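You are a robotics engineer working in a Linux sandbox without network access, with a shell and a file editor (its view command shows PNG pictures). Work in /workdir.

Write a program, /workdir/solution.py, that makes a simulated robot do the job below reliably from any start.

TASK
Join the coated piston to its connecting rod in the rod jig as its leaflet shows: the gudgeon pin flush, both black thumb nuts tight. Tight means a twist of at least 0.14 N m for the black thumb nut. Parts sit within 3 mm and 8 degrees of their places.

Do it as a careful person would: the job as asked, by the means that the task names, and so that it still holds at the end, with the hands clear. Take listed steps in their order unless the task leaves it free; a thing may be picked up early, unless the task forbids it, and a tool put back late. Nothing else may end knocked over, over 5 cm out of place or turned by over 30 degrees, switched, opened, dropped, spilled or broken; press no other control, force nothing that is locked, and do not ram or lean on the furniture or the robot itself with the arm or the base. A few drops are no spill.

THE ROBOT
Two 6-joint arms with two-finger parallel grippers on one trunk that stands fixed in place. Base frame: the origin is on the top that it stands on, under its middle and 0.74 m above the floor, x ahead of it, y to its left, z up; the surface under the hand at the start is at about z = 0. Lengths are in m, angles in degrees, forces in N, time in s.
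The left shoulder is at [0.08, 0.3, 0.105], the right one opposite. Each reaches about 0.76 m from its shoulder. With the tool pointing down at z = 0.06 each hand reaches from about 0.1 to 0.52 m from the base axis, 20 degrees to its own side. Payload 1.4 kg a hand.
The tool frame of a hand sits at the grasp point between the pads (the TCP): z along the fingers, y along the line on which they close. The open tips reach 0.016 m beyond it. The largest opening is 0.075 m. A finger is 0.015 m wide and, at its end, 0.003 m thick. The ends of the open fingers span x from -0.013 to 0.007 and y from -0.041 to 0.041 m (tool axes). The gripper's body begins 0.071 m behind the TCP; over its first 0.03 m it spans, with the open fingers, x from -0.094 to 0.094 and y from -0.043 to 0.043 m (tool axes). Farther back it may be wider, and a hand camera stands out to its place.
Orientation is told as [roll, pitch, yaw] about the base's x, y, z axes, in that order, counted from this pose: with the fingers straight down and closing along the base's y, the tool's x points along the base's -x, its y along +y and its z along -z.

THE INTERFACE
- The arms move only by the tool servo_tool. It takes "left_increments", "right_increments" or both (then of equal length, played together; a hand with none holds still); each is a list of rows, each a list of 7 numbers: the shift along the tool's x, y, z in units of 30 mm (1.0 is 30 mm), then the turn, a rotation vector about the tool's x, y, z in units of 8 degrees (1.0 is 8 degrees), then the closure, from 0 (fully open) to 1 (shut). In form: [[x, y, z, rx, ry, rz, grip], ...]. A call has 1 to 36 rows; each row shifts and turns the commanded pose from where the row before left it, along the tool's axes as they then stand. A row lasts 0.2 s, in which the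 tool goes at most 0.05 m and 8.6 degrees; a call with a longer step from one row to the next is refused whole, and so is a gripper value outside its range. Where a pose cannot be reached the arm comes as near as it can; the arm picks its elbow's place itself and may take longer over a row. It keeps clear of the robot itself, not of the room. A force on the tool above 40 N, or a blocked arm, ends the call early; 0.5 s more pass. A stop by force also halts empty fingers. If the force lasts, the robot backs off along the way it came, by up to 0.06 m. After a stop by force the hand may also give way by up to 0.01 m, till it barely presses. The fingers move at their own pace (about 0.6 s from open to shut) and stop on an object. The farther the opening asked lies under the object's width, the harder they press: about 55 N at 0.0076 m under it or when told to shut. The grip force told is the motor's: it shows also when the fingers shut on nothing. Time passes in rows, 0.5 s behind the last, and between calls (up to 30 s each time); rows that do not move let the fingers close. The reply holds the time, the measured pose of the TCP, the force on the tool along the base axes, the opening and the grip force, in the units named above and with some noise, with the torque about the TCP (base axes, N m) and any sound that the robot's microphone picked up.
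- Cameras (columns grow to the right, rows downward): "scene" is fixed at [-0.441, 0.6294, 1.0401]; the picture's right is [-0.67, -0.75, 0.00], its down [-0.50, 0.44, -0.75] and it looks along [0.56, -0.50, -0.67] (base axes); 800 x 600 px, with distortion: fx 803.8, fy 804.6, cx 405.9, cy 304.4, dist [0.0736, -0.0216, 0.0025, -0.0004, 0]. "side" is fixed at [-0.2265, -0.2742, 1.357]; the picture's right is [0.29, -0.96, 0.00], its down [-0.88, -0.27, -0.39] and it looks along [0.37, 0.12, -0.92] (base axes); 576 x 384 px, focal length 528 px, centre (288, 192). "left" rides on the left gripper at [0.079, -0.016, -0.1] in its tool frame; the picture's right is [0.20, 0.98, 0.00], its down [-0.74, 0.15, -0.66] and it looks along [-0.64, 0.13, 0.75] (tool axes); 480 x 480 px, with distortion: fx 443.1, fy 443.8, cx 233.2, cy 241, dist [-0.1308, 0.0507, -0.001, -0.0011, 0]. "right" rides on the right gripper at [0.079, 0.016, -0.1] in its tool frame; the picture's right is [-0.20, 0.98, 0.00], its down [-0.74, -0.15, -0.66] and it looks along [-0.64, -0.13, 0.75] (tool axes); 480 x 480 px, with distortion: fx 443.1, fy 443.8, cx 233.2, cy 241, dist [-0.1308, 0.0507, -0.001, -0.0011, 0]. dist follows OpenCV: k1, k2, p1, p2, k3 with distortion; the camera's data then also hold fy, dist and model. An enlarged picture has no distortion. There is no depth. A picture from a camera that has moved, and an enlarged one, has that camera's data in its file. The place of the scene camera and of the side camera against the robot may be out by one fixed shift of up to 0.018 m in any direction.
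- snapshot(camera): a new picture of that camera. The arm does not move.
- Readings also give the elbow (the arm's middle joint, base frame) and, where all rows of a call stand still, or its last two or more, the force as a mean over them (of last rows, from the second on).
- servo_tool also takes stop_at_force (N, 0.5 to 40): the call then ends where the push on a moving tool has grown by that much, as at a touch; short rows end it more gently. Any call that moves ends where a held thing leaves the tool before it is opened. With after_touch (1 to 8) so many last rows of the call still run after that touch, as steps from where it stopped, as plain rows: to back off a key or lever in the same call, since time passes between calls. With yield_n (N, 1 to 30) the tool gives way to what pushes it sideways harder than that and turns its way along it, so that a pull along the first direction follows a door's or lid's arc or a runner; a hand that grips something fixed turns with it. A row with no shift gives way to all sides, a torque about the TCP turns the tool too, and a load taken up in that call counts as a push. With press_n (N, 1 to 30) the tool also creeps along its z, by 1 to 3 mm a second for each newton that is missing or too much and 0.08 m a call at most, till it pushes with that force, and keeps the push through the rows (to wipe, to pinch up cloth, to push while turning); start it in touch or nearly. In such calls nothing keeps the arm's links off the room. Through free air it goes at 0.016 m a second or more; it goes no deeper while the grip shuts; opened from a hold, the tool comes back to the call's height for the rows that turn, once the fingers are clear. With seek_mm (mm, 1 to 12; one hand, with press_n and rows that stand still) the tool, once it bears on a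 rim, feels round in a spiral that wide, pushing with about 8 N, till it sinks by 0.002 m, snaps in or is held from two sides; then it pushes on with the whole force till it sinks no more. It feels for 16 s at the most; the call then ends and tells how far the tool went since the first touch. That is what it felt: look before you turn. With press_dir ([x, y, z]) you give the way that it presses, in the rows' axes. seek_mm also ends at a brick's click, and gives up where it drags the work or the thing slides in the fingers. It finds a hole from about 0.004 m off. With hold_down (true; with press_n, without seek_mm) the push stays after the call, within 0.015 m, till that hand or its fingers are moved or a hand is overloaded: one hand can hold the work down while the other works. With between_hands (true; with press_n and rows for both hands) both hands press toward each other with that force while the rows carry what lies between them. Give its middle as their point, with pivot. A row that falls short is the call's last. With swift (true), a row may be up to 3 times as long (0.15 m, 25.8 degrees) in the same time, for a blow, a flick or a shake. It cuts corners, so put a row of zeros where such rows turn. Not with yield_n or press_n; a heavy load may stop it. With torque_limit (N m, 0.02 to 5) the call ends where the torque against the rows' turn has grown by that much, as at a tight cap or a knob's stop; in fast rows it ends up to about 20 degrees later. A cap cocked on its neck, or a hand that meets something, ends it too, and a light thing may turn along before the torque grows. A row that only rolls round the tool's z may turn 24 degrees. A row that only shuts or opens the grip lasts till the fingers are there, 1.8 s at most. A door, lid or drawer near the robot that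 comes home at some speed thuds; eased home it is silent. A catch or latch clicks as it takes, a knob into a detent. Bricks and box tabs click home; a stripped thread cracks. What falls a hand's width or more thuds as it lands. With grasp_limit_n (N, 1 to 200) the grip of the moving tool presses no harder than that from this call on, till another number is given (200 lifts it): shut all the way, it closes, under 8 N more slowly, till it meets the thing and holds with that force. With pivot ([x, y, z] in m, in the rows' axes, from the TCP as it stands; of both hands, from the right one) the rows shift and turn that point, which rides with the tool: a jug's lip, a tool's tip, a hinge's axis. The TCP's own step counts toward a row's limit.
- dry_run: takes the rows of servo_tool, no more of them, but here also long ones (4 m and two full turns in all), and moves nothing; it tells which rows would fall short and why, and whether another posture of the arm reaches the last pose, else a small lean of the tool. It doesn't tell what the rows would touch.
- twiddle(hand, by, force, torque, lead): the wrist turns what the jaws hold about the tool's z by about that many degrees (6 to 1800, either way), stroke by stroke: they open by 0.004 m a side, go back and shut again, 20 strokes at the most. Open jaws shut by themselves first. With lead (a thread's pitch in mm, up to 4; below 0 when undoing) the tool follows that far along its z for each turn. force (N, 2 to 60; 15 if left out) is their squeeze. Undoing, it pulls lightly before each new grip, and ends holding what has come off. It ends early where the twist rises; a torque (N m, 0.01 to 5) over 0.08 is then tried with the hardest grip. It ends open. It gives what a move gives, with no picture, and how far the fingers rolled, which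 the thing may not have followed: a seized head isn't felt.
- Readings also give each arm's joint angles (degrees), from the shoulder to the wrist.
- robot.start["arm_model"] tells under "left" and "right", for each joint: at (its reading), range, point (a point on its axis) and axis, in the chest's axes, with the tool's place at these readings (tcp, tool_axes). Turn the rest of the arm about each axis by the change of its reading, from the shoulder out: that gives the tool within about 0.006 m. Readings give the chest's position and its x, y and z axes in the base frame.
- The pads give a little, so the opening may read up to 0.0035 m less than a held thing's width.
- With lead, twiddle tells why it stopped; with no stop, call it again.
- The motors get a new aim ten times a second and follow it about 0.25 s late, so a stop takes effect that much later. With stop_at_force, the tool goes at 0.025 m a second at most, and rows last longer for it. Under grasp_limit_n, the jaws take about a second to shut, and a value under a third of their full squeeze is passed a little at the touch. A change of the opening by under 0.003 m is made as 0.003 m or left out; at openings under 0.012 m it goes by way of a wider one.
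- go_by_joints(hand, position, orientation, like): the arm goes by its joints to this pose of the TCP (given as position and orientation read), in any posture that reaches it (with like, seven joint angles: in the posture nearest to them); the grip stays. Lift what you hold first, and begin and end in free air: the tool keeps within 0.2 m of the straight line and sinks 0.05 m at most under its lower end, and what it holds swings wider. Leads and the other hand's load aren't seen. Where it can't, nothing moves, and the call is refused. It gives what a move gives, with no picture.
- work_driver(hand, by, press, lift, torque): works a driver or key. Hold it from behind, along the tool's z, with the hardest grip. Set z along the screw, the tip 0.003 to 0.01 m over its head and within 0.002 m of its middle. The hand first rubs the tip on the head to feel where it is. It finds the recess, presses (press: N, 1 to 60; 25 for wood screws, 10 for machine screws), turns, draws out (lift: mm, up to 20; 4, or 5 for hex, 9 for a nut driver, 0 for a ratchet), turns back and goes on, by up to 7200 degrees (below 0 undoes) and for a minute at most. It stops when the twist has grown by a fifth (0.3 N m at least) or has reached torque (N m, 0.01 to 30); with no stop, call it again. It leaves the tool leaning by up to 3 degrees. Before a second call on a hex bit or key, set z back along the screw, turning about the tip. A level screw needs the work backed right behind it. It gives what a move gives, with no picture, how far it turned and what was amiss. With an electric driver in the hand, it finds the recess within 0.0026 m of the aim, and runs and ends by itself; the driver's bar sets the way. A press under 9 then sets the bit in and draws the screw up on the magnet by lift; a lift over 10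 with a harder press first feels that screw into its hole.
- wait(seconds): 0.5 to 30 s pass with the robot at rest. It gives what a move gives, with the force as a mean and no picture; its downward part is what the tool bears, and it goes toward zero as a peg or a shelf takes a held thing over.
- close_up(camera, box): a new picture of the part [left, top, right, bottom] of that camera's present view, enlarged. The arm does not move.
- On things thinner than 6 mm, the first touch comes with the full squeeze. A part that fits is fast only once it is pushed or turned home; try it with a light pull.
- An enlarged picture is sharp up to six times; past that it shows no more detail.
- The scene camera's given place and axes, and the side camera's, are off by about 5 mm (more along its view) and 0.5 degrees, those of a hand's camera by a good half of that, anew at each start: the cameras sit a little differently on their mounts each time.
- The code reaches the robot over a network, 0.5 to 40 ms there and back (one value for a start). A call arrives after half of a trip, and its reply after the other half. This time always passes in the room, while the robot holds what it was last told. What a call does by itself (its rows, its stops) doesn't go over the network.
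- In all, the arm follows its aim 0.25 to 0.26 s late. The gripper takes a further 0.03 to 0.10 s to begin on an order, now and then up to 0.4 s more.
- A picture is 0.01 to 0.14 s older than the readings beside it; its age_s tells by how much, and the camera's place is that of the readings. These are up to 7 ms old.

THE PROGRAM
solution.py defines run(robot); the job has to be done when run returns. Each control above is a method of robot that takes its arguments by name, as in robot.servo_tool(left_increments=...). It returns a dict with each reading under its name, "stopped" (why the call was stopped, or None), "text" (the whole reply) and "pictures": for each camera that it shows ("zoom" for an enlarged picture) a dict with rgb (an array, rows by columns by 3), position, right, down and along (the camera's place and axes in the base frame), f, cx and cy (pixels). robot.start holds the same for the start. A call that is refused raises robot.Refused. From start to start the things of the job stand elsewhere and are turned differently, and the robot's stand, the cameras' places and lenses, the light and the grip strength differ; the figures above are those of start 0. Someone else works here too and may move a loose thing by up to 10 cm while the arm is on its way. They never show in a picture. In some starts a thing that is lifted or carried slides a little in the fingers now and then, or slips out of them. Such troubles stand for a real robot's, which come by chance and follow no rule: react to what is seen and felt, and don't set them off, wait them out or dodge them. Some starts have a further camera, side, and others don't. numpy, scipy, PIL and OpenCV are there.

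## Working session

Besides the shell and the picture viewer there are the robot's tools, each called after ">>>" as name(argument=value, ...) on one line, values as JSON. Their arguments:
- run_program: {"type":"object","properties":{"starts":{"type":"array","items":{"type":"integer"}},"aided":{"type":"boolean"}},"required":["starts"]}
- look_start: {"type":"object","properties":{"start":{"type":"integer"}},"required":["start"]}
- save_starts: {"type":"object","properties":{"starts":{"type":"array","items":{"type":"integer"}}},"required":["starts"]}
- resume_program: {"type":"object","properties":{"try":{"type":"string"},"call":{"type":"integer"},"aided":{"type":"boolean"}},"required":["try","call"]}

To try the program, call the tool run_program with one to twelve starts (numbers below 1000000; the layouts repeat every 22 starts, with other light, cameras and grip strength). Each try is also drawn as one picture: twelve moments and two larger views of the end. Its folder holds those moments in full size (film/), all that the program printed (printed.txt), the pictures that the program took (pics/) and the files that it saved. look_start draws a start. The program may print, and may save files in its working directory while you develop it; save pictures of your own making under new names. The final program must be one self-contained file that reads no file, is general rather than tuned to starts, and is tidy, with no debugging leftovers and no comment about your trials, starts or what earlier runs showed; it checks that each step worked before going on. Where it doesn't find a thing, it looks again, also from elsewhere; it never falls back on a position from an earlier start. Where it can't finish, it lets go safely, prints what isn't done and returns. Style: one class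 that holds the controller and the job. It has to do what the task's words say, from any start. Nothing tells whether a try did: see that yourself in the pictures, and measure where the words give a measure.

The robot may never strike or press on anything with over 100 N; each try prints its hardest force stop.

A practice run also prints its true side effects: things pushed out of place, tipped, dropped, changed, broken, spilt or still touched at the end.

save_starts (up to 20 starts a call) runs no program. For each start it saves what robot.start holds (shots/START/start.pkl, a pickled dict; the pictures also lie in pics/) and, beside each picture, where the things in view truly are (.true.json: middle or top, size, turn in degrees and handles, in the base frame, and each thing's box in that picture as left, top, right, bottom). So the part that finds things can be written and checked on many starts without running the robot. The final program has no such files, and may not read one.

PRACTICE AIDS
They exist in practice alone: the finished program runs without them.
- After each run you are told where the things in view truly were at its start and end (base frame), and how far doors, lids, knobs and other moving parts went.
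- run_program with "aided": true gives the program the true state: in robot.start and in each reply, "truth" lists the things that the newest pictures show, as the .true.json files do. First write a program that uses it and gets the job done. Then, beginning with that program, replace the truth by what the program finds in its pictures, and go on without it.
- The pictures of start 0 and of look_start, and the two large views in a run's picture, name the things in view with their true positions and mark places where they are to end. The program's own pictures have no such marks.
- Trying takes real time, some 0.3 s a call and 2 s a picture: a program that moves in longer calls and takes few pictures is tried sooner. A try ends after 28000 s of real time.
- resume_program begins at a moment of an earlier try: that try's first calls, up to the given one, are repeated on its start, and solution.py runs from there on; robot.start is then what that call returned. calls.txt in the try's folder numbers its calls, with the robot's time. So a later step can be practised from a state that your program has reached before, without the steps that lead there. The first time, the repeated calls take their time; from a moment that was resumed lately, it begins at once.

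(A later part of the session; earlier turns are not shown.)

```bash
cd /workdir && cat src/i_hands.py
```

```text
    # ------------------------------------------------------------ choosing a hold

    def ease(self, hand, tools):
        """How readily an arm takes some poses: far from its joints' ends, with the fingers pointing down, and unlike
        those with which the present step has gone wrong."""
        margins = self.margin(hand, backward(self.arms[hand].base, tools))
        ratings = 0.2 * np.minimum(margins, 15) - np.arccos(-tools[..., 2, 2].clip(-1, 1))
        for failed in self.arms[hand].failures:
            ratings -= np.sum(tools[..., :3, :3] * failed[:3, :3], axis=(-1, -2)) > 1 + 2 * np.cos(15 * DEG)
        return np.where(margins > 2, ratings, -np.inf)

    def rate(self, hand, tools, stop, opening, obstacles, least):
        """How well a hand gets to each of some poses at a stop and away, either backing off or by the stop's move."""
        ways = [tools] + [way for share in (1, 0.5, 0.2) for way in (frame(share * stop.move) @ tools, backed(tools, share * stop.back))]
        ratings, room = self.ease(hand, np.array(ways)).min(0), np.full(len(tools), np.inf)
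        for way in ways:
            left = np.isfinite(ratings) & (room > least)
            if left.any():
                joints = backward(self.arms[hand].base, way[left])
                room[left] = np.minimum(room[left], self.clearance(hand, joints, obstacles, opening, close=True))
        return np.where(room > least, ratings + np.minimum(0.65 * room / MM, 4), -np.inf)

    def best_hold(self, hand, part, holds, stops, obstacles, beaten):
        """Of some holds on a part, the best with which a hand gets to each stop and away again, or None.

        A stop is a pose of the part, the move that it leaves by, how far the empty hand backs off and the fingers' gap
        to it there. Each hold is first rated as if nothing were in the way, and checked only when that puts it ahead."""
        alike = KINDS[part.kind].alike
        tools = np.array([stop.pose @ alike @ holds.tools[:, None] for stop in stops])
        ratings, checked = self.ease(hand, tools) + 4, np.zeros(tools.shape[:3], bool)
        while True:
            totals = holds.merits + ratings.max(2).sum(0)
            best = np.argmax(totals)
            if totals[best] <= beaten:
                return None
            turns = ratings[:, best].argmax(1)
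            pending = [k for k, turn in enumerate(turns) if not checked[k, best, turn]]
            if not pending:
                return Record(hand=hand, part=part, stops=stops, rating=totals[best], width=holds.widths[best],
                              tools=alike[turns] @ holds.tools[best])
            k = pending[-1]
            hopes = holds.merits[:, None] + ratings[k] + np.delete(ratings, k, axis=0).max(2).sum(0)[:, None]
            hopes[checked[k]] = -np.inf
            batch = np.argsort(-hopes, axis=None)[:100]
            batch = np.unravel_index(batch[hopes.flat[batch] > beaten - 1e-9], hopes.shape)
            opening = holds.widths[batch[0]].max() + 2 * stops[k].gap
            ratings[k][batch] = self.rate(hand, tools[k][batch], stops[k], opening, obstacles, self.least_room)
            checked[k][batch] = True

    def surroundings(self, part):
        """For each hand, what it has to keep from while it handles a part and the other one is parked."""
        return {hand: self.obstacles(hand, 7 * MM, part, arm_bodies(other, self.arms[other].base, PARKED, WIDEST))
                for hand, other in OTHER.items()}

    def choose(self, part, holds, courses, surroundings):
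        """The best hand and hold for a part, on the best of some courses of stops, or None."""
        best = None
        for hand, stops in product(HANDS, courses):
            best = self.best_hold(hand, part, holds, stops, surroundings[hand], best.rating if best else 0) or best
        return best

    def seat(self, step, gap=0.0, mate=None):
        """Where a step's part has to go, or a gap short of that, going by where one of its mates is."""
        mate = self.placed[mate or step.gates[-1].mate]
        guide = self.placed.get(GUIDES.get(mate.kind), mate)
        axes = guide.pose @ inverse(guide.place)
        return frame(mate.pose[:3, 3] - carry(axes, mate.place[:3, 3])) @ axes @ frame(step.way * gap) @ step.place

    def table_stop(self, pose):
        return Record(pose=pose, move=EZ * LIFT, back=BACK_OFF, gap=PICK_GAP, step=None)

    def jig_stop(self, step, gap):
        pose = self.seat(step, gap)
        move = self.seat(step, step.run)[:3, 3] - pose[:3, 3]
        return Record(pose=pose, move=move, back=step.back, gap=RELEASE_GAP, step=step)

    def plan(self, part, pose, ways, surroundings):
        """The best hand, hold and way to take a part from a pose to its place, or None."""
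        holds = NUT_GRASPS if part.kind == 'nut' else grasps(part.kind)
        return self.choose(part, holds, [[self.table_stop(pose), self.jig_stop(step, step.drop)] for step in ways], surroundings)

    def free_poses(self, part, rests):
        """Poses in which a part could lie on a free spot of the table, the roomier and more central ones rather first."""
        cells = self.table_cells()
        bodies = [*self.room.values(), *self.trunk(), *self.things(part)]
        room = distance_field(body_points(bodies, 4 * MM), 0.1)(cells + 5 * MM * EZ) - part.shape.radius
        merits = np.minimum(room, 0.04) - 0.2 * np.linalg.norm(cells - [0.26, -0.04, 0], axis=1)
        while (room > 0.012).any():
            spot = cells[np.argmax(np.where(room > 0.012, merits + self.rng.normal(0, 0.015, len(cells)), -np.inf))]
            yield on_table(part.shape, turned(EZ, self.rng.uniform(0, 360)) @ rests[self.rng.integers(len(rests))], spot)

    def plan_relay(self, part, ways):
        """A plan to put a part down where it can be taken to its place from; failing that, in another turn; or None."""
        kind, surroundings, options = KINDS[part.kind], self.surroundings(part), []
        for k, pose in enumerate(islice(self.free_poses(part, kind.rests + kind.rare), 120)):
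            onward = self.plan(part, pose, ways, surroundings)
            if onward or (k > 80 and angle_between(pose[2, :3], part.pose[2, :3]) > 45):
                courses = [[self.table_stop(part.pose), self.table_stop(pose)]]
                leg = self.choose(part, grasps(part.kind, True), courses, surroundings)
                options += [(leg.rating + (2 * onward.rating if onward else 0), k, leg)] if leg else []
            if len(options) > 4:
                break
        return max(options)[2] if options else None

    # ------------------------------------------------------------ taking a part and putting it down

    def go(self, hand, tool):
        joints = backward(self.arms[hand].base, tool)
        if self.margin(hand, joints) < -1 or not self.travel(hand, joints):
            raise Trouble('the %s hand found no way' % hand)

    def look_at(self, camera, part, others=()):
        middle = carry(part.pose, part.shape.middle)
        return self.look(camera, [*others, part], middle, 2 * part.shape.radius + 0.05)[-1]

    def pick(self, plan):
        """Takes a part as planned, watching it on the way in, and lifts it."""
        hand, part, grasp, arm = plan.hand, plan.part, plan.tools[0], self.arms[plan.hand]
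        self.errand = plan
        self.park(OTHER[hand])
        self.set_grip(hand, plan.width + 2 * PICK_GAP)
        self.go(hand, backed(part.pose @ grasp, BACK_OFF))
        self.unsettle(part, [2, 2, 0], [0, 0, 3])
        for length in (BACK_OFF, 18 * MM, 0):
            goal = backed(part.pose @ grasp, length)
            if length < BACK_OFF:
                self.shift(hand, backed(goal, 3 * MM * (length == 0)))
                self.settle(hand, goal, goal[:3, 3], spread(1.0 if length == 0 else 2.0, 1.2), length > 0)
            if not self.look_at(hand, part) and length:
                raise Trouble('the %s is not where it was' % part.kind)
        self.settle(hand, part.pose @ grasp, self.tool(hand)[:3, 3], spread(0.7, 0.8), False)
        if np.linalg.norm((part.pose @ grasp - self.tool(hand))[:3, 3]) > 4 * MM:
            raise Trouble('the hand was held up on its way to the %s' % part.kind)
        self.set_grip(hand, 0, grasp_limit_n=KINDS[part.kind].squeeze)
        hold = inverse(self.tool(hand)) @ part.pose
        pinched = carry(hold, grasp[:3, 3])
        upright = rotation(np.cross(hold[:3, :3] @ grasp[:3, 1], EY))
        hold = frame(pinched * [1, 0, 1], upright) @ frame(-pinched) @ hold
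        arm.load, arm.hold, arm.width, arm.misses = part, hold @ grasp @ inverse(plan.tools[1]), plan.width, 0
        self.note(self.readings)
        self.unsettle(part, [1.5, 0.7, 1.5], [1.5, 3, 1.5], self.tool(hand)[:3, :3], anew=True)
        self.check_grip(hand)
        self.shift(hand, frame(plan.stops[0].move) @ self.tool(hand))
        self.check_grip(hand)
        self.look_at(hand, part)

    def holds(self, hand):
        return -4.5 * MM < self.arms[hand].opening - self.arms[hand].width < 3 * MM

    def check_grip(self, hand):
        if not self.holds(hand):
            raise Trouble('the %s is not in the hand' % self.arms[hand].load.kind)

    def check_hold(self, hand, step):
        """Checks that a part which has slid in the fingers can still be set in."""
        arm = self.arms[hand]
        if np.abs(pose_twist(arm.hold @ self.errand.tools[1]) / spread(5, 10)).max() > 1:
            obstacles, stop = self.surroundings(arm.load)[hand], self.jig_stop(step, step.drop)
            if self.rate(hand, self.aim(hand, step, step.drop)[None], stop, arm.width + 2 * RELEASE_GAP, obstacles, MM)[0] == -np.inf:
                raise Trouble('the %s has slid in the fingers' % arm.load.kind)

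    def carry_to(self, hand, pose):
        """Takes the held part through the air to a pose; it may slide in the fingers on the way."""
        arm = self.arms[hand]
        self.go(hand, pose @ inverse(arm.hold))
        self.check_grip(hand)
        self.unsettle(arm.load, [1, 0.2, 1], [0.5, 2, 0.5], self.tool(hand)[:3, :3])
        self.look_at(hand, arm.load)

    def release(self, hand, back=BACK_OFF):
        """Lets go of the load and backs off."""
        arm, part = self.arms[hand], self.arms[hand].load
        self.set_grip(hand, max(arm.width, arm.opening) + 2 * RELEASE_GAP)
        arm.load = None
        self.unsettle(part, [1, 1, 2], 2, anew=True)
        self.shift(hand, backed(self.tool(hand), back), 3 * MM, False)

    def put_down(self, hand, pose):
        arm, part = self.arms[hand], self.arms[hand].load
        self.carry_to(hand, frame(EZ * LIFT) @ pose)
        for height in (12 * MM, 4 * MM):
            self.shift(hand, frame(EZ * height) @ pose @ inverse(arm.hold))
        self.settle(hand, pose @ inverse(arm.hold), pose[:3, 3], spread((3, 3, 0.8), 1.5), False, 8)
        self.release(hand)
        self.unsettle(part, [4, 4, 0], [0, 0, 5])
        if not self.look_at(hand, part):
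            raise Trouble('the %s did not stay where it was put' % part.kind)

    def lay_down(self, hand):
        """Puts the held part back where it lay, or else on any free spot that its hold allows."""
        arm, part, home = self.arms[hand], self.arms[hand].load, self.errand.stops[0].pose
        kind, obstacles = KINDS[part.kind], self.surroundings(part)[hand]
        spots = [islice(self.free_poses(part, rests), 60) for rests in (kind.rests, kind.rare + [frame(axes=part.pose[:3, :3])])]
        for pose in chain([home] * int(not self.in_jig(part, home)), *spots):
            poses = pose @ kind.alike
            ratings = self.rate(hand, poses @ inverse(arm.hold), self.table_stop(pose), arm.width + 2 * RELEASE_GAP, obstacles, MM)
            if np.isfinite(ratings).any():
                return self.put_down(hand, poses[np.argmax(ratings)])
        raise Trouble('no spot was found for the %s' % part.kind)

    # ------------------------------------------------------------ bringing a part to its place

    def aim(self, hand, step, gap, mate=None):
        """The tool's pose that has the held part a gap short of its place."""
        return self.seat(step, gap, mate) @ inverse(self.arms[hand].hold)

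    def gap(self, part, step, gate):
        """How far a part is short of its place."""
        seat = self.seat(step, 0, gate.mate)
        return (carry(part.pose, gate.point) - carry(seat, gate.point)) @ seat[:3, :3] @ step.place[:3, :3].T @ step.way

    def post_watcher(self, hand, tools, part, pose, gate):
        """Brings the other hand's camera to where it adds most to what is known of how a part stands to a gate.

        The part will be at a pose then and the hand at the first of some poses, all of which the camera keeps clear of."""
        arm, other = self.arms[hand], OTHER[hand]
        worker = [arm_bodies(hand, arm.base, joints, arm.opening) for joints in backward(arm.base, np.array([*tools, self.tool(hand)]))
                  if np.isfinite(joints).all()]
        shown, mates = (part.shape, pose), [(each.shape, each.pose) for each in self.placed.values()]
        middle, point, scales = carry(pose, part.shape.middle), carry(pose, gate.point), self.scales(gate.fit)
        effects = self.thing_effects(part, point) - self.thing_effects(self.placed[gate.mate], point)
        known = np.linalg.inv(effects @ self.doubt @ effects.T + np.diag(0.2 * gate.fit ** 2))

        def cost(joints):
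            view = imagined_view((forward(self.arms[other].base, joints) @ self.arms[other].mount)[:3, 3], middle,
                                 2 * part.shape.radius + 0.05)
            left = blur(view, [shown], worker[0] + mates, point) + blur(view, mates, worker[0] + [shown], point)
            return np.trace(scales @ np.linalg.inv(known + np.linalg.inv(left)) @ scales.T)

        options = self.viewpoints(other, middle, (0.19, 0.3), (0, 55), 8000, sum(worker, [shown]))[:120]
        return any(self.travel(other, joints) for joints in sorted(options, key=cost)[:4])

    def watch_gate(self, hand, step, gate):
        final = self.aim(hand, step, step.drop)
        tools = [self.aim(hand, step, gate.contact + HOVER), final, backed(final, step.back)]
        self.post_watcher(hand, tools, self.arms[hand].load, self.seat(step, gate.contact + HOVER), gate)
        self.follow(hand, False)

    def watch(self, part, cameras=HANDS):
        """Sights a part and those that are in place; tells whether a camera found it, or None if none could show it."""
        others = [each for each in self.placed.values() if each is not self.jig and each is not part]
        found = [self.look_at(camera, part, others) for camera in cameras]
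        return max((each for each in found if each is not None), default=None)

    def inspect(self, part, gate):
        """Sights a part in the jig with both hands, each from where it sees most."""
        for hand in HANDS:
            self.post_watcher(hand, [], part, part.pose, gate)
        return self.watch(part)
< truncated lines 251-277 >
...np.maximum(gate.fit, spread(1.2, 1.2)) if free else 2 * gate.fit
        for _ in range(25):
            gap = self.gap(arm.load, step, gate)
            if np.linalg.norm(self.error(hand, *self.steer(hand, step, gate, level, nudge), slack * gate.fit)) < 1.4:
                return True
            if free and np.linalg.norm(self.error(hand, *self.steer(hand, step, gate, gap), loose)) > 2.5 and gap > level + 3 * MM:
                self.settle(hand, *self.steer(hand, step, gate, gap), loose)
            elif free and gap > level + 6 * MM:
                self.shift(hand, self.aim(hand, step, max(gap - 0.03, level + 0.3 * (gap - level)), gate.mate), 3 * MM)
            else:
                goal = max(level, gap - 4 * MM)
                tolerance, way = slack * gate.fit if goal == level else loose, -self.jig.pose[:3, :3] @ step.way
                if not self.advance(hand, *self.steer(hand, step, gate, goal, nudge), tolerance, free, way, force * (gap < gate.contact)):
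                    force += SHOVE
            self.follow(hand, not free)
            if force > HARDEST_SHOVE:
                break
        return False

    def thread(self, hand, step, gate, free):
        """Lines the held part up at a gate and leads it through; where it lands on the rim, tries again a little aside."""
        arm, nudges = self.arms[hand], list(NUDGES)
        for _ in range(12):
            self.line_up(hand, step, gate, gate.contact + HOVER, free, nudge=nudges[0])
            if self.gap(arm.load, step, gate) > gate.contact + 3 * HOVER:
                break
            self.settle(hand, *self.steer(hand, step, gate, gate.contact - 2 * ENTERED, nudges[0]), 1.4 * gate.fit, False, 6)
            self.follow(hand, True)
            gap = self.gap(arm.load, step, gate)
            if gap < gate.contact - ENTERED:
                return
            if np.linalg.norm(self.error(hand, *self.steer(hand, step, gate, gap, nudges[0]), gate.fit)) < 1.5:
                nudges.append(nudges.pop(0))
        raise Trouble('the %s did not go in' % step.name)

    def approach(self, hand, step, gate, free):
        """Brings the held part near a gate, and sights it there from two sides."""
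        self.watch_gate(hand, step, gate)
        if self.gap(self.arms[hand].load, step, gate) > gate.contact + 4 * HOVER:
            self.line_up(hand, step, gate, gate.contact + 3 * HOVER, free, 2.5)
        self.watch_gate(hand, step, gate)
        self.check_hold(hand, step)

    def set_in(self, hand, step):
        """Leads the held part through its gates and lets it go."""
        part = self.arms[hand].load
        for gate in step.gates:
            self.approach(hand, step, gate, gate is step.gates[0])
            self.thread(hand, step, gate, gate is step.gates[0])
        if not self.line_up(hand, step, gate, step.drop, False, 2):
            raise Trouble('the %s did not go home' % step.name)
        if GUIDES.get(part.kind) == 'rod':
            self.line_up(hand, step, CENTRING, step.drop, False)
        self.release(hand, step.back)
        self.jostle_mates(0.8)
        if step.way[2]:
            part.pose = frame(EZ * (THREAD_START * (part.kind == 'nut') - self.gap(part, step, gate))) @ part.pose

    def sits(self, part, step, gap=0.0):
        """Tells whether a part is in its place, or a gap short of it, as far as is known."""
        limits = np.where(step.gates[-1].fit > 5 * DEG, np.pi, spread(2, 4))
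        return np.abs(self.scales(limits) @ gap_at(part.pose[:3, 3], part.pose, self.seat(step, gap))).max() < 1

    def confirm(self, part, step):
        """Checks that a part sits in its place; in doubt, from other sides too."""
        if not (self.watch(part) and self.sits(part, step)) and not (self.inspect(part, step.gates[-1]) and self.sits(part, step)):
            raise Trouble('the %s does not sit right' % step.name)
        part.place, self.placed[step.name], spot = step.place, part, part.pose[:3, 3]
        self.jostle(part, 0)
        part.pose[:3, 3] = spot
        self.watch(part)

    # ------------------------------------------------------------ the pin

    def push(self, hand, part, step, stance, beyond):
        """Drives the pin before the fingertips, from a little behind it to a little beyond its place."""
        gap, force, way = self.gap(part, step, PUSH_GATE), SHOVE, -self.jig.pose[:3, :3] @ step.way
        for _ in range(20):
            self.watch(self.placed['piston'])
            tips = self.tool(hand) @ inverse(stance)
            level = (self.seat(step)[:3, 3] - tips[:3, 3]) @ way
            if level < PUSH_GATE.fit[1] - beyond or force > HARDEST_SHOVE:
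                break
            free = level > gap + 6 * MM
            goal = self.seat(step, gap + 2 * MM if free else max(level - 4 * MM, -beyond))
            if not self.advance(hand, goal @ stance, tips[:3, 3], PUSH_GATE.fit * (1 + (level > 5 * MM)), free, way, force * (not free)):
                force += SHOVE
            gap = min(gap, (self.seat(step)[:3, 3] - (self.tool(hand) @ inverse(stance))[:3, 3]) @ way + beyond)
            part.pose = self.seat(step, gap)
            self.jostle_mates()

    def push_home(self, part, ways):
        """Pushes the pin in, from whichever side it stands out, till it is flush."""
        beyond, last = 0, None
        for _ in range(6):
            if not (self.watch(part) or self.inspect(part, PUSH_GATE)):
                raise Trouble('the pin was lost from sight')
            gap, step = max(((self.gap(part, step, PUSH_GATE), step) for step in ways), key=lambda each: each[0])
            if gap < FLUSH:
                return
            beyond, last = min(beyond + gap, 2.5 * MM) if step is last else 0, step
            stop = self.jig_stop(step, 3 * MM)
            stop.move, stop.back, stop.gap = stop.move * (gap + 0.012) / step.run, 0, 0
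            plan = self.choose(part, pushes(), [[stop]], self.surroundings(part))
            if not plan:
                break
            hand, tools = plan.hand, [self.seat(step, level) @ plan.tools[0] for level in (0, gap + 0.012)]
            self.park(OTHER[hand])
            self.go(hand, backed(tools[1], 0.02))
            self.set_grip(hand, PUSH_OPENING)
            self.shift(hand, tools[1])
            self.post_watcher(hand, tools, part, self.seat(step, 2 * MM), PUSH_GATE)
            self.push(hand, part, step, plan.tools[0], beyond)
            self.shift(hand, tools[1], 3 * MM, False)
            self.unsettle(part, [0.5, 1.5, 0.5], 1, self.jig.pose[:3, :3], anew=True)
        raise Trouble('the pin could not be pushed flush')

    # ------------------------------------------------------------ the nuts

    def plan_stroke(self, part, step):
        """The hand with the longest stroke for a nut on its stud, and the tool's poses along it in the axes of the nut's seat."""
        options, rolls = [], np.array([turned(EZ, -angle) for angle in range(0, 360, 6)])
        for hand, obstacles in self.surroundings(part).items():
            for grasp, merit in zip(NUT_GRASPS.tools, NUT_GRASPS.merits):
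                stop = Record(move=EZ * (THREAD_START + 3 * MM), back=0)
                free = np.isfinite(self.rate(hand, self.seat(step) @ rolls @ grasp, stop, NUT_OPENING, obstacles, MM))
                for first in np.flatnonzero(free & ~np.roll(free, 1)):
                    count = np.argmin(np.roll(free, -first))
                    options.append((count + 4 * merit, hand, np.roll(rolls, -first, axis=0)[1:count - 1] @ grasp))
        options = [option for option in options if len(option[2]) > 5]
        if not options:
            raise Trouble('the %s cannot be turned' % step.name)
        return max(options, key=lambda option: option[0])[1:]

    def turn_nut(self, hand, tools):
        """Takes a nut, turns it through the tool's poses and lets go; tells whether it got tight on the way."""
        arm = self.arms[hand]
        self.set_grip(hand, 0, grasp_limit_n=NUT_SQUEEZE)
        held = abs(arm.opening - 19 * MM) < 3 * MM
        tight = held and not self.glide(hand, backward(arm.base, tools[1:]), False, torque_limit=TIGHT)
        tight = tight and 'torque' in str(self.readings['stopped']) and abs(arm.opening - 19 * MM) < 3 * MM
        self.set_grip(hand, NUT_OPENING)
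        if not held:
            raise Trouble('the nut is not between the fingers')
        return tight

    def screw_down(self, part, step):
        """Turns a nut down its stud till it is seated and has stopped two strokes in a row by its twist.

        Each stroke is aimed between the stud and the stud's place in the jig, which keeps the rod upright."""
        hand, stroke = self.plan_stroke(part, step)
        arm, gate, lifted, stops = self.arms[hand], step.gates[0], frame(EZ * 3 * MM), 0
        tools = self.seat(step, self.gap(part, step, gate)) @ stroke
        self.park(OTHER[hand])
        self.set_grip(hand, NUT_OPENING)
        self.go(hand, lifted @ tools[np.argmax(np.abs(tools[:, :3, 1] @ self.jig.pose[:3, 1]))])
        self.post_watcher(hand, tools[::3], part, part.pose, gate)
        for _ in range(STROKES):
            here = np.argmax(tools[:, :3, 0] @ self.tool(hand)[:3, 0])
            self.glide(hand, backward(arm.base, np.r_[lifted @ tools[here:0:-1], tools[:1]]))
            self.jostle_mates()
            self.unsettle(part, [0.3, 0.3, 0.6], 0.5)
            self.watch(part)
            gap = self.gap(part, step, gate)
            if not self.entered(part, step):
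                break
            seat = self.seat(step, gap, 'jig')
            seat[:3, 3] += (self.seat(step, gap) - seat)[:3, 3] * [0.5, 0.5, 1]
            tools = seat @ stroke
            self.settle(hand, tools[0], carry(seat, part.shape.middle), spread(1.2, 1.5), False, 8)
            stops = stops + 1 if self.turn_nut(hand, tools) and gap < 1.5 * MM else 0
            if stops == 2:
                return self.shift(hand, lifted @ self.tool(hand), 3 * MM, False)
        raise Trouble('the %s did not get tight' % step.name)

    # ------------------------------------------------------------ the steps

    def loose(self, kind):
        return [part for part in self.parts if part.kind == kind and part.place is None and part.pose is not None]

    def fetch(self, ways):
        """Takes a part for a step in a hold that it can be set in with, by way of the table where it has to."""
        for _ in range(4):
            parts = self.loose(ways[0].kind)
            plans = list(filter(None, [self.plan(part, part.pose, ways, self.surroundings(part)) for part in parts]))
            direct, plans = bool(plans), plans or list(filter(None, [self.plan_relay(part, ways) for part in parts]))
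            if not plans:
                break
            plan = max(plans, key=lambda each: each.rating + 100 * self.in_jig(each.part))
            self.pick(plan)
            if direct:
                return plan
            self.put_down(plan.hand, plan.stops[1].pose)
        self.least_room *= 0.6
        raise Trouble('no way was found to take the %s' % ways[0].name)

    def in_jig(self, part, pose=None):
        x, y, z = carry(inverse(self.jig.pose) @ (part.pose if pose is None else pose), part.shape.middle)
        return abs(x) < 0.045 and abs(y) < 0.03 + 0.05 * (z > 0.035)

    def entered(self, part, step):
        """Tells whether a part is in its place, or, if it is the pin or a nut, on its way there."""
        gap = self.gap(part, step, step.gates[-1])
        if part.kind == 'nut':
            return gap < STUD_GATE.contact and np.linalg.norm(part.pose[:3, 3] - self.seat(step, max(gap, 0))[:3, 3]) < 4 * MM
        return self.sits(part, step, np.clip(gap, 0, step.drop + 12 * MM) * (part.kind == 'pin'))

    def attempt(self, ways):
        begun = [(part, step) for part, step in product(self.loose(ways[0].kind), ways) if self.entered(part, step)]
        if begun:
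            part, step = begun[0]
        else:
            plan = self.fetch(ways)
            part, step = plan.part, plan.stops[1].step
            self.carry_to(plan.hand, self.seat(step, step.run))
            self.set_in(plan.hand, step)
        if part.kind == 'pin':
            self.push_home(part, ways)
        if part.kind == 'nut':
            self.screw_down(part, step)
        self.confirm(part, step)

    def empty_hands(self):
        """Puts back what a hand still holds, and parks both."""
        for hand, arm in self.arms.items():
            if arm.load and self.holds(hand):
                step = self.errand.stops[1].step
                if step and self.in_jig(arm.load):
                    out = self.seat(step, step.run) - self.seat(step, self.gap(arm.load, step, step.gates[-1]))
                    self.shift(hand, frame(out[:3, 3]) @ self.tool(hand), 3 * MM, False)
                self.lay_down(hand)
            elif arm.load:
                self.release(hand)
            elif self.clearance(hand, self.joints(hand)[None], self.obstacles(hand), arm.opening)[0] < 5 * MM:
                self.shift(hand, backed(self.tool(hand), BACK_OFF), 3 * MM, False)
        for hand in HANDS:
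            self.park(hand)

    def shows_at(self, part, pose, step):
        """Tells whether a part can be seen at about some pose in the jig; if not, it counts as missing."""
        part.pose = pose
        self.unsettle(part, 2, 3, anew=True)
        if not self.inspect(part, step.gates[-1]):
            part.pose = None
        for hand in HANDS:
            self.park(hand)
        return part.pose is not None

    def regroup(self, ways):
        """After a mishap: empties the hands and finds the part that was being handled anew.

        It is looked for where it was last, then on the table, and then in its place, into which it may have fallen."""
        self.empty_hands()
        errand, self.errand = self.errand, None
        if not errand or errand.part.place is not None or errand.part.pose is None:
            return self.recover()
        part, last = errand.part, errand.part.pose
        self.arms[errand.hand].failures += [stop.pose @ tool for stop, tool in zip(errand.stops, errand.tools)]
        inside, part.pose = self.in_jig(part), None
        if not (inside and self.shows_at(part, last, ways[0])):
            self.recover(last[:3, 3])
        if inside and part.pose is None and part.kind != 'pin':
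            self.shows_at(part, self.seat(ways[0]), ways[0])

    def do(self, ways):
        """Carries out a step, starting afresh where something goes wrong; tells whether it is done."""
        self.least_room = 2 * MM
        for arm in self.arms.values():
            arm.failures = []
        for attempt in range(ATTEMPTS):
            try:
                if attempt:
                    self.regroup(ways)
                self.attempt(ways)
                return True
            except self.mishaps as trouble:
                print('At the %s: %s.' % (ways[0].name, trouble))
        return False
```

```bash
cd /workdir && sed -n 249,279p src/i_hands.py; cat src/h_parts.py src/j_job.py src/z_run.py
```

```text
            self.post_watcher(hand, [], part, part.pose, gate)
        return self.watch(part)

    def jostle_mates(self, kept=0.95):
        for mate in self.placed.values():
            if mate is not self.jig:
                self.jostle(mate, kept)

    def follow(self, hand, touching):
        """Sights the held part and its mates again; where they may have touched, all of them may have moved."""
        arm, part = self.arms[hand], self.arms[hand].load
        self.unsettle(part, np.array([0.1, 0.03, 0.1]) * (1 + 2 * touching), 0.15 + 0.3 * touching, self.tool(hand)[:3, :3])
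        if touching:
            self.jostle_mates()
        self.check_grip(hand)
        found = self.watch(part, [hand, OTHER[hand]])
        arm.misses = 0 if found else arm.misses + (found is not None)
        if arm.misses > 2:
            raise Trouble('the %s was lost from sight' % part.kind)

    def steer(self, hand, step, gate, gap, nudge=np.zeros(3)):
        """The tool's goal for a gap, nudged aside by some tolerances, and where the gate's point is now."""
        aside = self.jig.pose[:3, :3] @ (nudge * gate.fit[:3] * (step.way == 0))
        return frame(aside) @ self.aim(hand, step, gap, gate.mate), carry(self.arms[hand].load.pose, gate.point)

    def line_up(self, hand, step, gate, level, free, slack=1.0, nudge=np.zeros(3)):
        """Brings the held part to a level, its gap short of its place; tells whether the cameras then show it there."""
        arm, force = self.arms[hand], SHOVE
        loose = np.maximum(gate.fit, spread(1.2, 1.2)) if free else 2 * gate.fit
        for _ in range(25):
            gap = self.gap(arm.load, step, gate)

    # ------------------------------------------------------------ finding the parts

    def prepare(self, view):
        """Adds to a view its colours, and marks the pixels that show known things."""
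        view.screens = view.screens + [(POSTS, self.jig.pose)] + self.things(self.jig)
        view.colours = colour_maps(view, self.wood[view.camera])
        view.known = silhouette(view, view.screens + [self.room['furniture'], self.room['leaflet']], 3)
        plate = silhouette(view, [(JIG, self.jig.pose)], 2) & ~view.known
        if plate.any():
            lines, scale = np.zeros(plate.shape, np.uint8), pixels_per_metre(view, self.jig.pose[:3, 3])
            for spot in project(view, visible_edges(view, [(JIG, self.jig.pose)], [], 2)[0]):
                cv2.circle(lines, spot.round().astype(int), int(2 * MM * scale) + 1, 1, -1)
            differs = standing_out(view, scale) * (lines == 0)
            for colour in ('grey', 'black', 'white'):
                view.colours[colour][plate] *= differs[plate]
        for likeness in view.colours.values():
            likeness *= ~view.known

    def floors(self, shape, pose):
        """The heights that a part can rest on where it is: the table's, and the plate's or the tray's if it is over them."""
        floors = [0.0]
        for (support, place), height in (((JIG, self.jig.pose), PLATE), (self.room.get('tray', (TRAY, None)), TRAY_HEIGHT)):
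            if place is not None:
                over = np.abs(carry(inverse(place) @ pose, shape.points)[:, :2]) < support.points[:, :2].max(0) + 3 * MM
                floors += [height * MM] * int(over.all(1).any())
        return floors

    def found(self, part, view, pose):
        """Takes a fitted pose for a loose part, slid along the line of sight onto what it rests on."""
        floors, lowest = self.floors(part.shape, pose), carry(pose, part.shape.points)[:, 2].min()
        part.pose = lowered(view, part.shape, pose, min(floors, key=lambda floor: abs(floor - lowest)))
        self.unsettle(part, [4, 4, 0.7 if len(floors) == 1 else 3], [4, 4, 5], anew=True)

    def missing(self):
        return [part for part in self.parts if part.pose is None]

    def candidates(self, view, kind, rests):
        """Fits of a kind of part at those spots of the work area where a view shows its colour."""
        shape, fits = SHAPES[kind], []
        likeness = view.colours[KINDS[kind].colour] * silhouette(view, [(WORK_AREA, self.jig.pose)])
        for spot in blob_spots(view, likeness, shape.radius, shape.radius / 2, 5):
            fits.append(part_fit(view, kind, lying_poses(kind, rests, spot), 0.7 * shape.radius, 2))
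        return sorted((each for each in fits if each.shown > 0.6 and each.score > 0.3 and each.merit > 0.22),
                      key=lambda each: -each.merit)

    def identify(self, camera, part, rests, pose, least):
        """Enlarges a supposed part; tells whether it is that one."""
        middle = carry(pose, part.shape.middle)
        view = self.picture(camera, middle, 2 * part.shape.radius + 0.03)
        self.prepare(view)
        best = part_fit(view, part.kind, [pose] + lying_poses(part.kind, rests, middle), 0.012, 4)
        stands_out = best.colour > best.around + 0.25 or KINDS[part.kind].colour != 'white'
        if best.score < least or best.shown < 0.7 or best.colour < 0.3 or not stands_out:
            return False
        for kind in {other.kind for other in self.missing() if other.shape.radius > part.shape.radius}:
            rival = part_fit(view, kind, lying_poses(kind, KINDS[kind].rests, middle), 0.025, 3)
            if rival.score > LEAST_SCORE and rival.colour > 0.3 and rival.merit > 0.8 * best.merit:
                if np.linalg.norm(carry(rival.pose, SHAPES[kind].middle) - middle) < 0.6 * SHAPES[kind].radius:
                    return False
        self.found(part, view, best.pose)
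        return True

    def examine(self, view, thorough=False):
        """Finds those missing parts that a new view shows."""
        self.find_tray(view)
        self.prepare(view)
        for part in self.missing():
            rests, least = KINDS[part.kind].rests + KINDS[part.kind].rare * thorough, LEAST_SCORE + 0.05 * (not thorough)
            if any(self.identify(view.camera, part, rests, each.pose, least)
                   for each in self.candidates(view, part.kind, rests)[:2]):
                self.place_view(view)
                self.prepare(view)

    def scan(self, hand, cells, thorough):
        """Looks for the missing parts at some spots of the table; gives the spots that were not seen."""
        if self.missing() and len(cells):
            for view in self.scanning_views(hand, cells):
                cells = cells[~self.cells_shown(view, cells, view.screens)]
                self.examine(view, thorough)
                if not self.missing():
                    break
        return cells

    def survey(self):
        """Finds the jig, learns both arms' errors from it and finds the parts."""
        self.find_jig()
        self.room['unseen'] = (WORK_AREA, self.jig.pose)
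        cells = self.table_cells()
        for hand in HANDS:
            for view in self.calibrating_views(hand):
                cells = cells[~self.cells_shown(view, cells, view.screens)]
                self.examine(view)
            near = cells[:, 1] > (0.05 if hand == 'left' else -1)
            cells = np.r_[cells[~near], self.scan(hand, cells[near], False)]
            self.park(hand)
        self.recover()

    def recover(self, spot=None):
        """Looks for the missing parts, in any turn that they can lie in: round a spot first, then all over the table."""
        self.room['unseen'] = (WORK_AREA, self.jig.pose)
        everywhere = self.table_cells()
        near = [] if spot is None else everywhere[np.linalg.norm((everywhere - spot)[:, :2], axis=1) < 0.125]
        for cells in (near, everywhere):
            for hand in HANDS if len(near) and spot[1] > 0.05 else HANDS[::-1]:
                if self.missing() and len(cells):
                    cells = self.scan(hand, cells, True)
                    self.park(hand)
        del self.room['unseen']

    def go_over(self, ways):
        """Looks again at a step that is done, and mends it if later work has disturbed it; tells whether it holds."""
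        part = self.placed.pop(ways[0].name)
        self.jostle(part, 0.5)
        part.place = None
        self.inspect(part, ways[0].gates[-1])
        return self.do(ways)

    def let_go(self):
        for _ in range(ATTEMPTS):
            try:
                return self.empty_hands()
            except self.mishaps as trouble:
                print('In letting go: %s.' % trouble)

    def run(self):
        """Carries out the leaflet's steps in order, then goes over the first nut and the pin once more."""
        tasks = [(self.do, ways) for ways in STEPS] + [(self.go_over, STEPS[k]) for k in (8, 3)]
        try:
            self.survey()
            while tasks and tasks[0][0](tasks[0][1]):
                tasks.pop(0)
        except self.mishaps as trouble:
            print('Giving up: %s.' % trouble)
        self.let_go()
        left = dict.fromkeys(ways[0].name for _, ways in tasks)
        print('Not done: %s.' % ', '.join(left) if left else 'The piston is on its rod: the pin is flush and both nuts are tight.')


def run(robot):
    PistonJob(robot).run()
```

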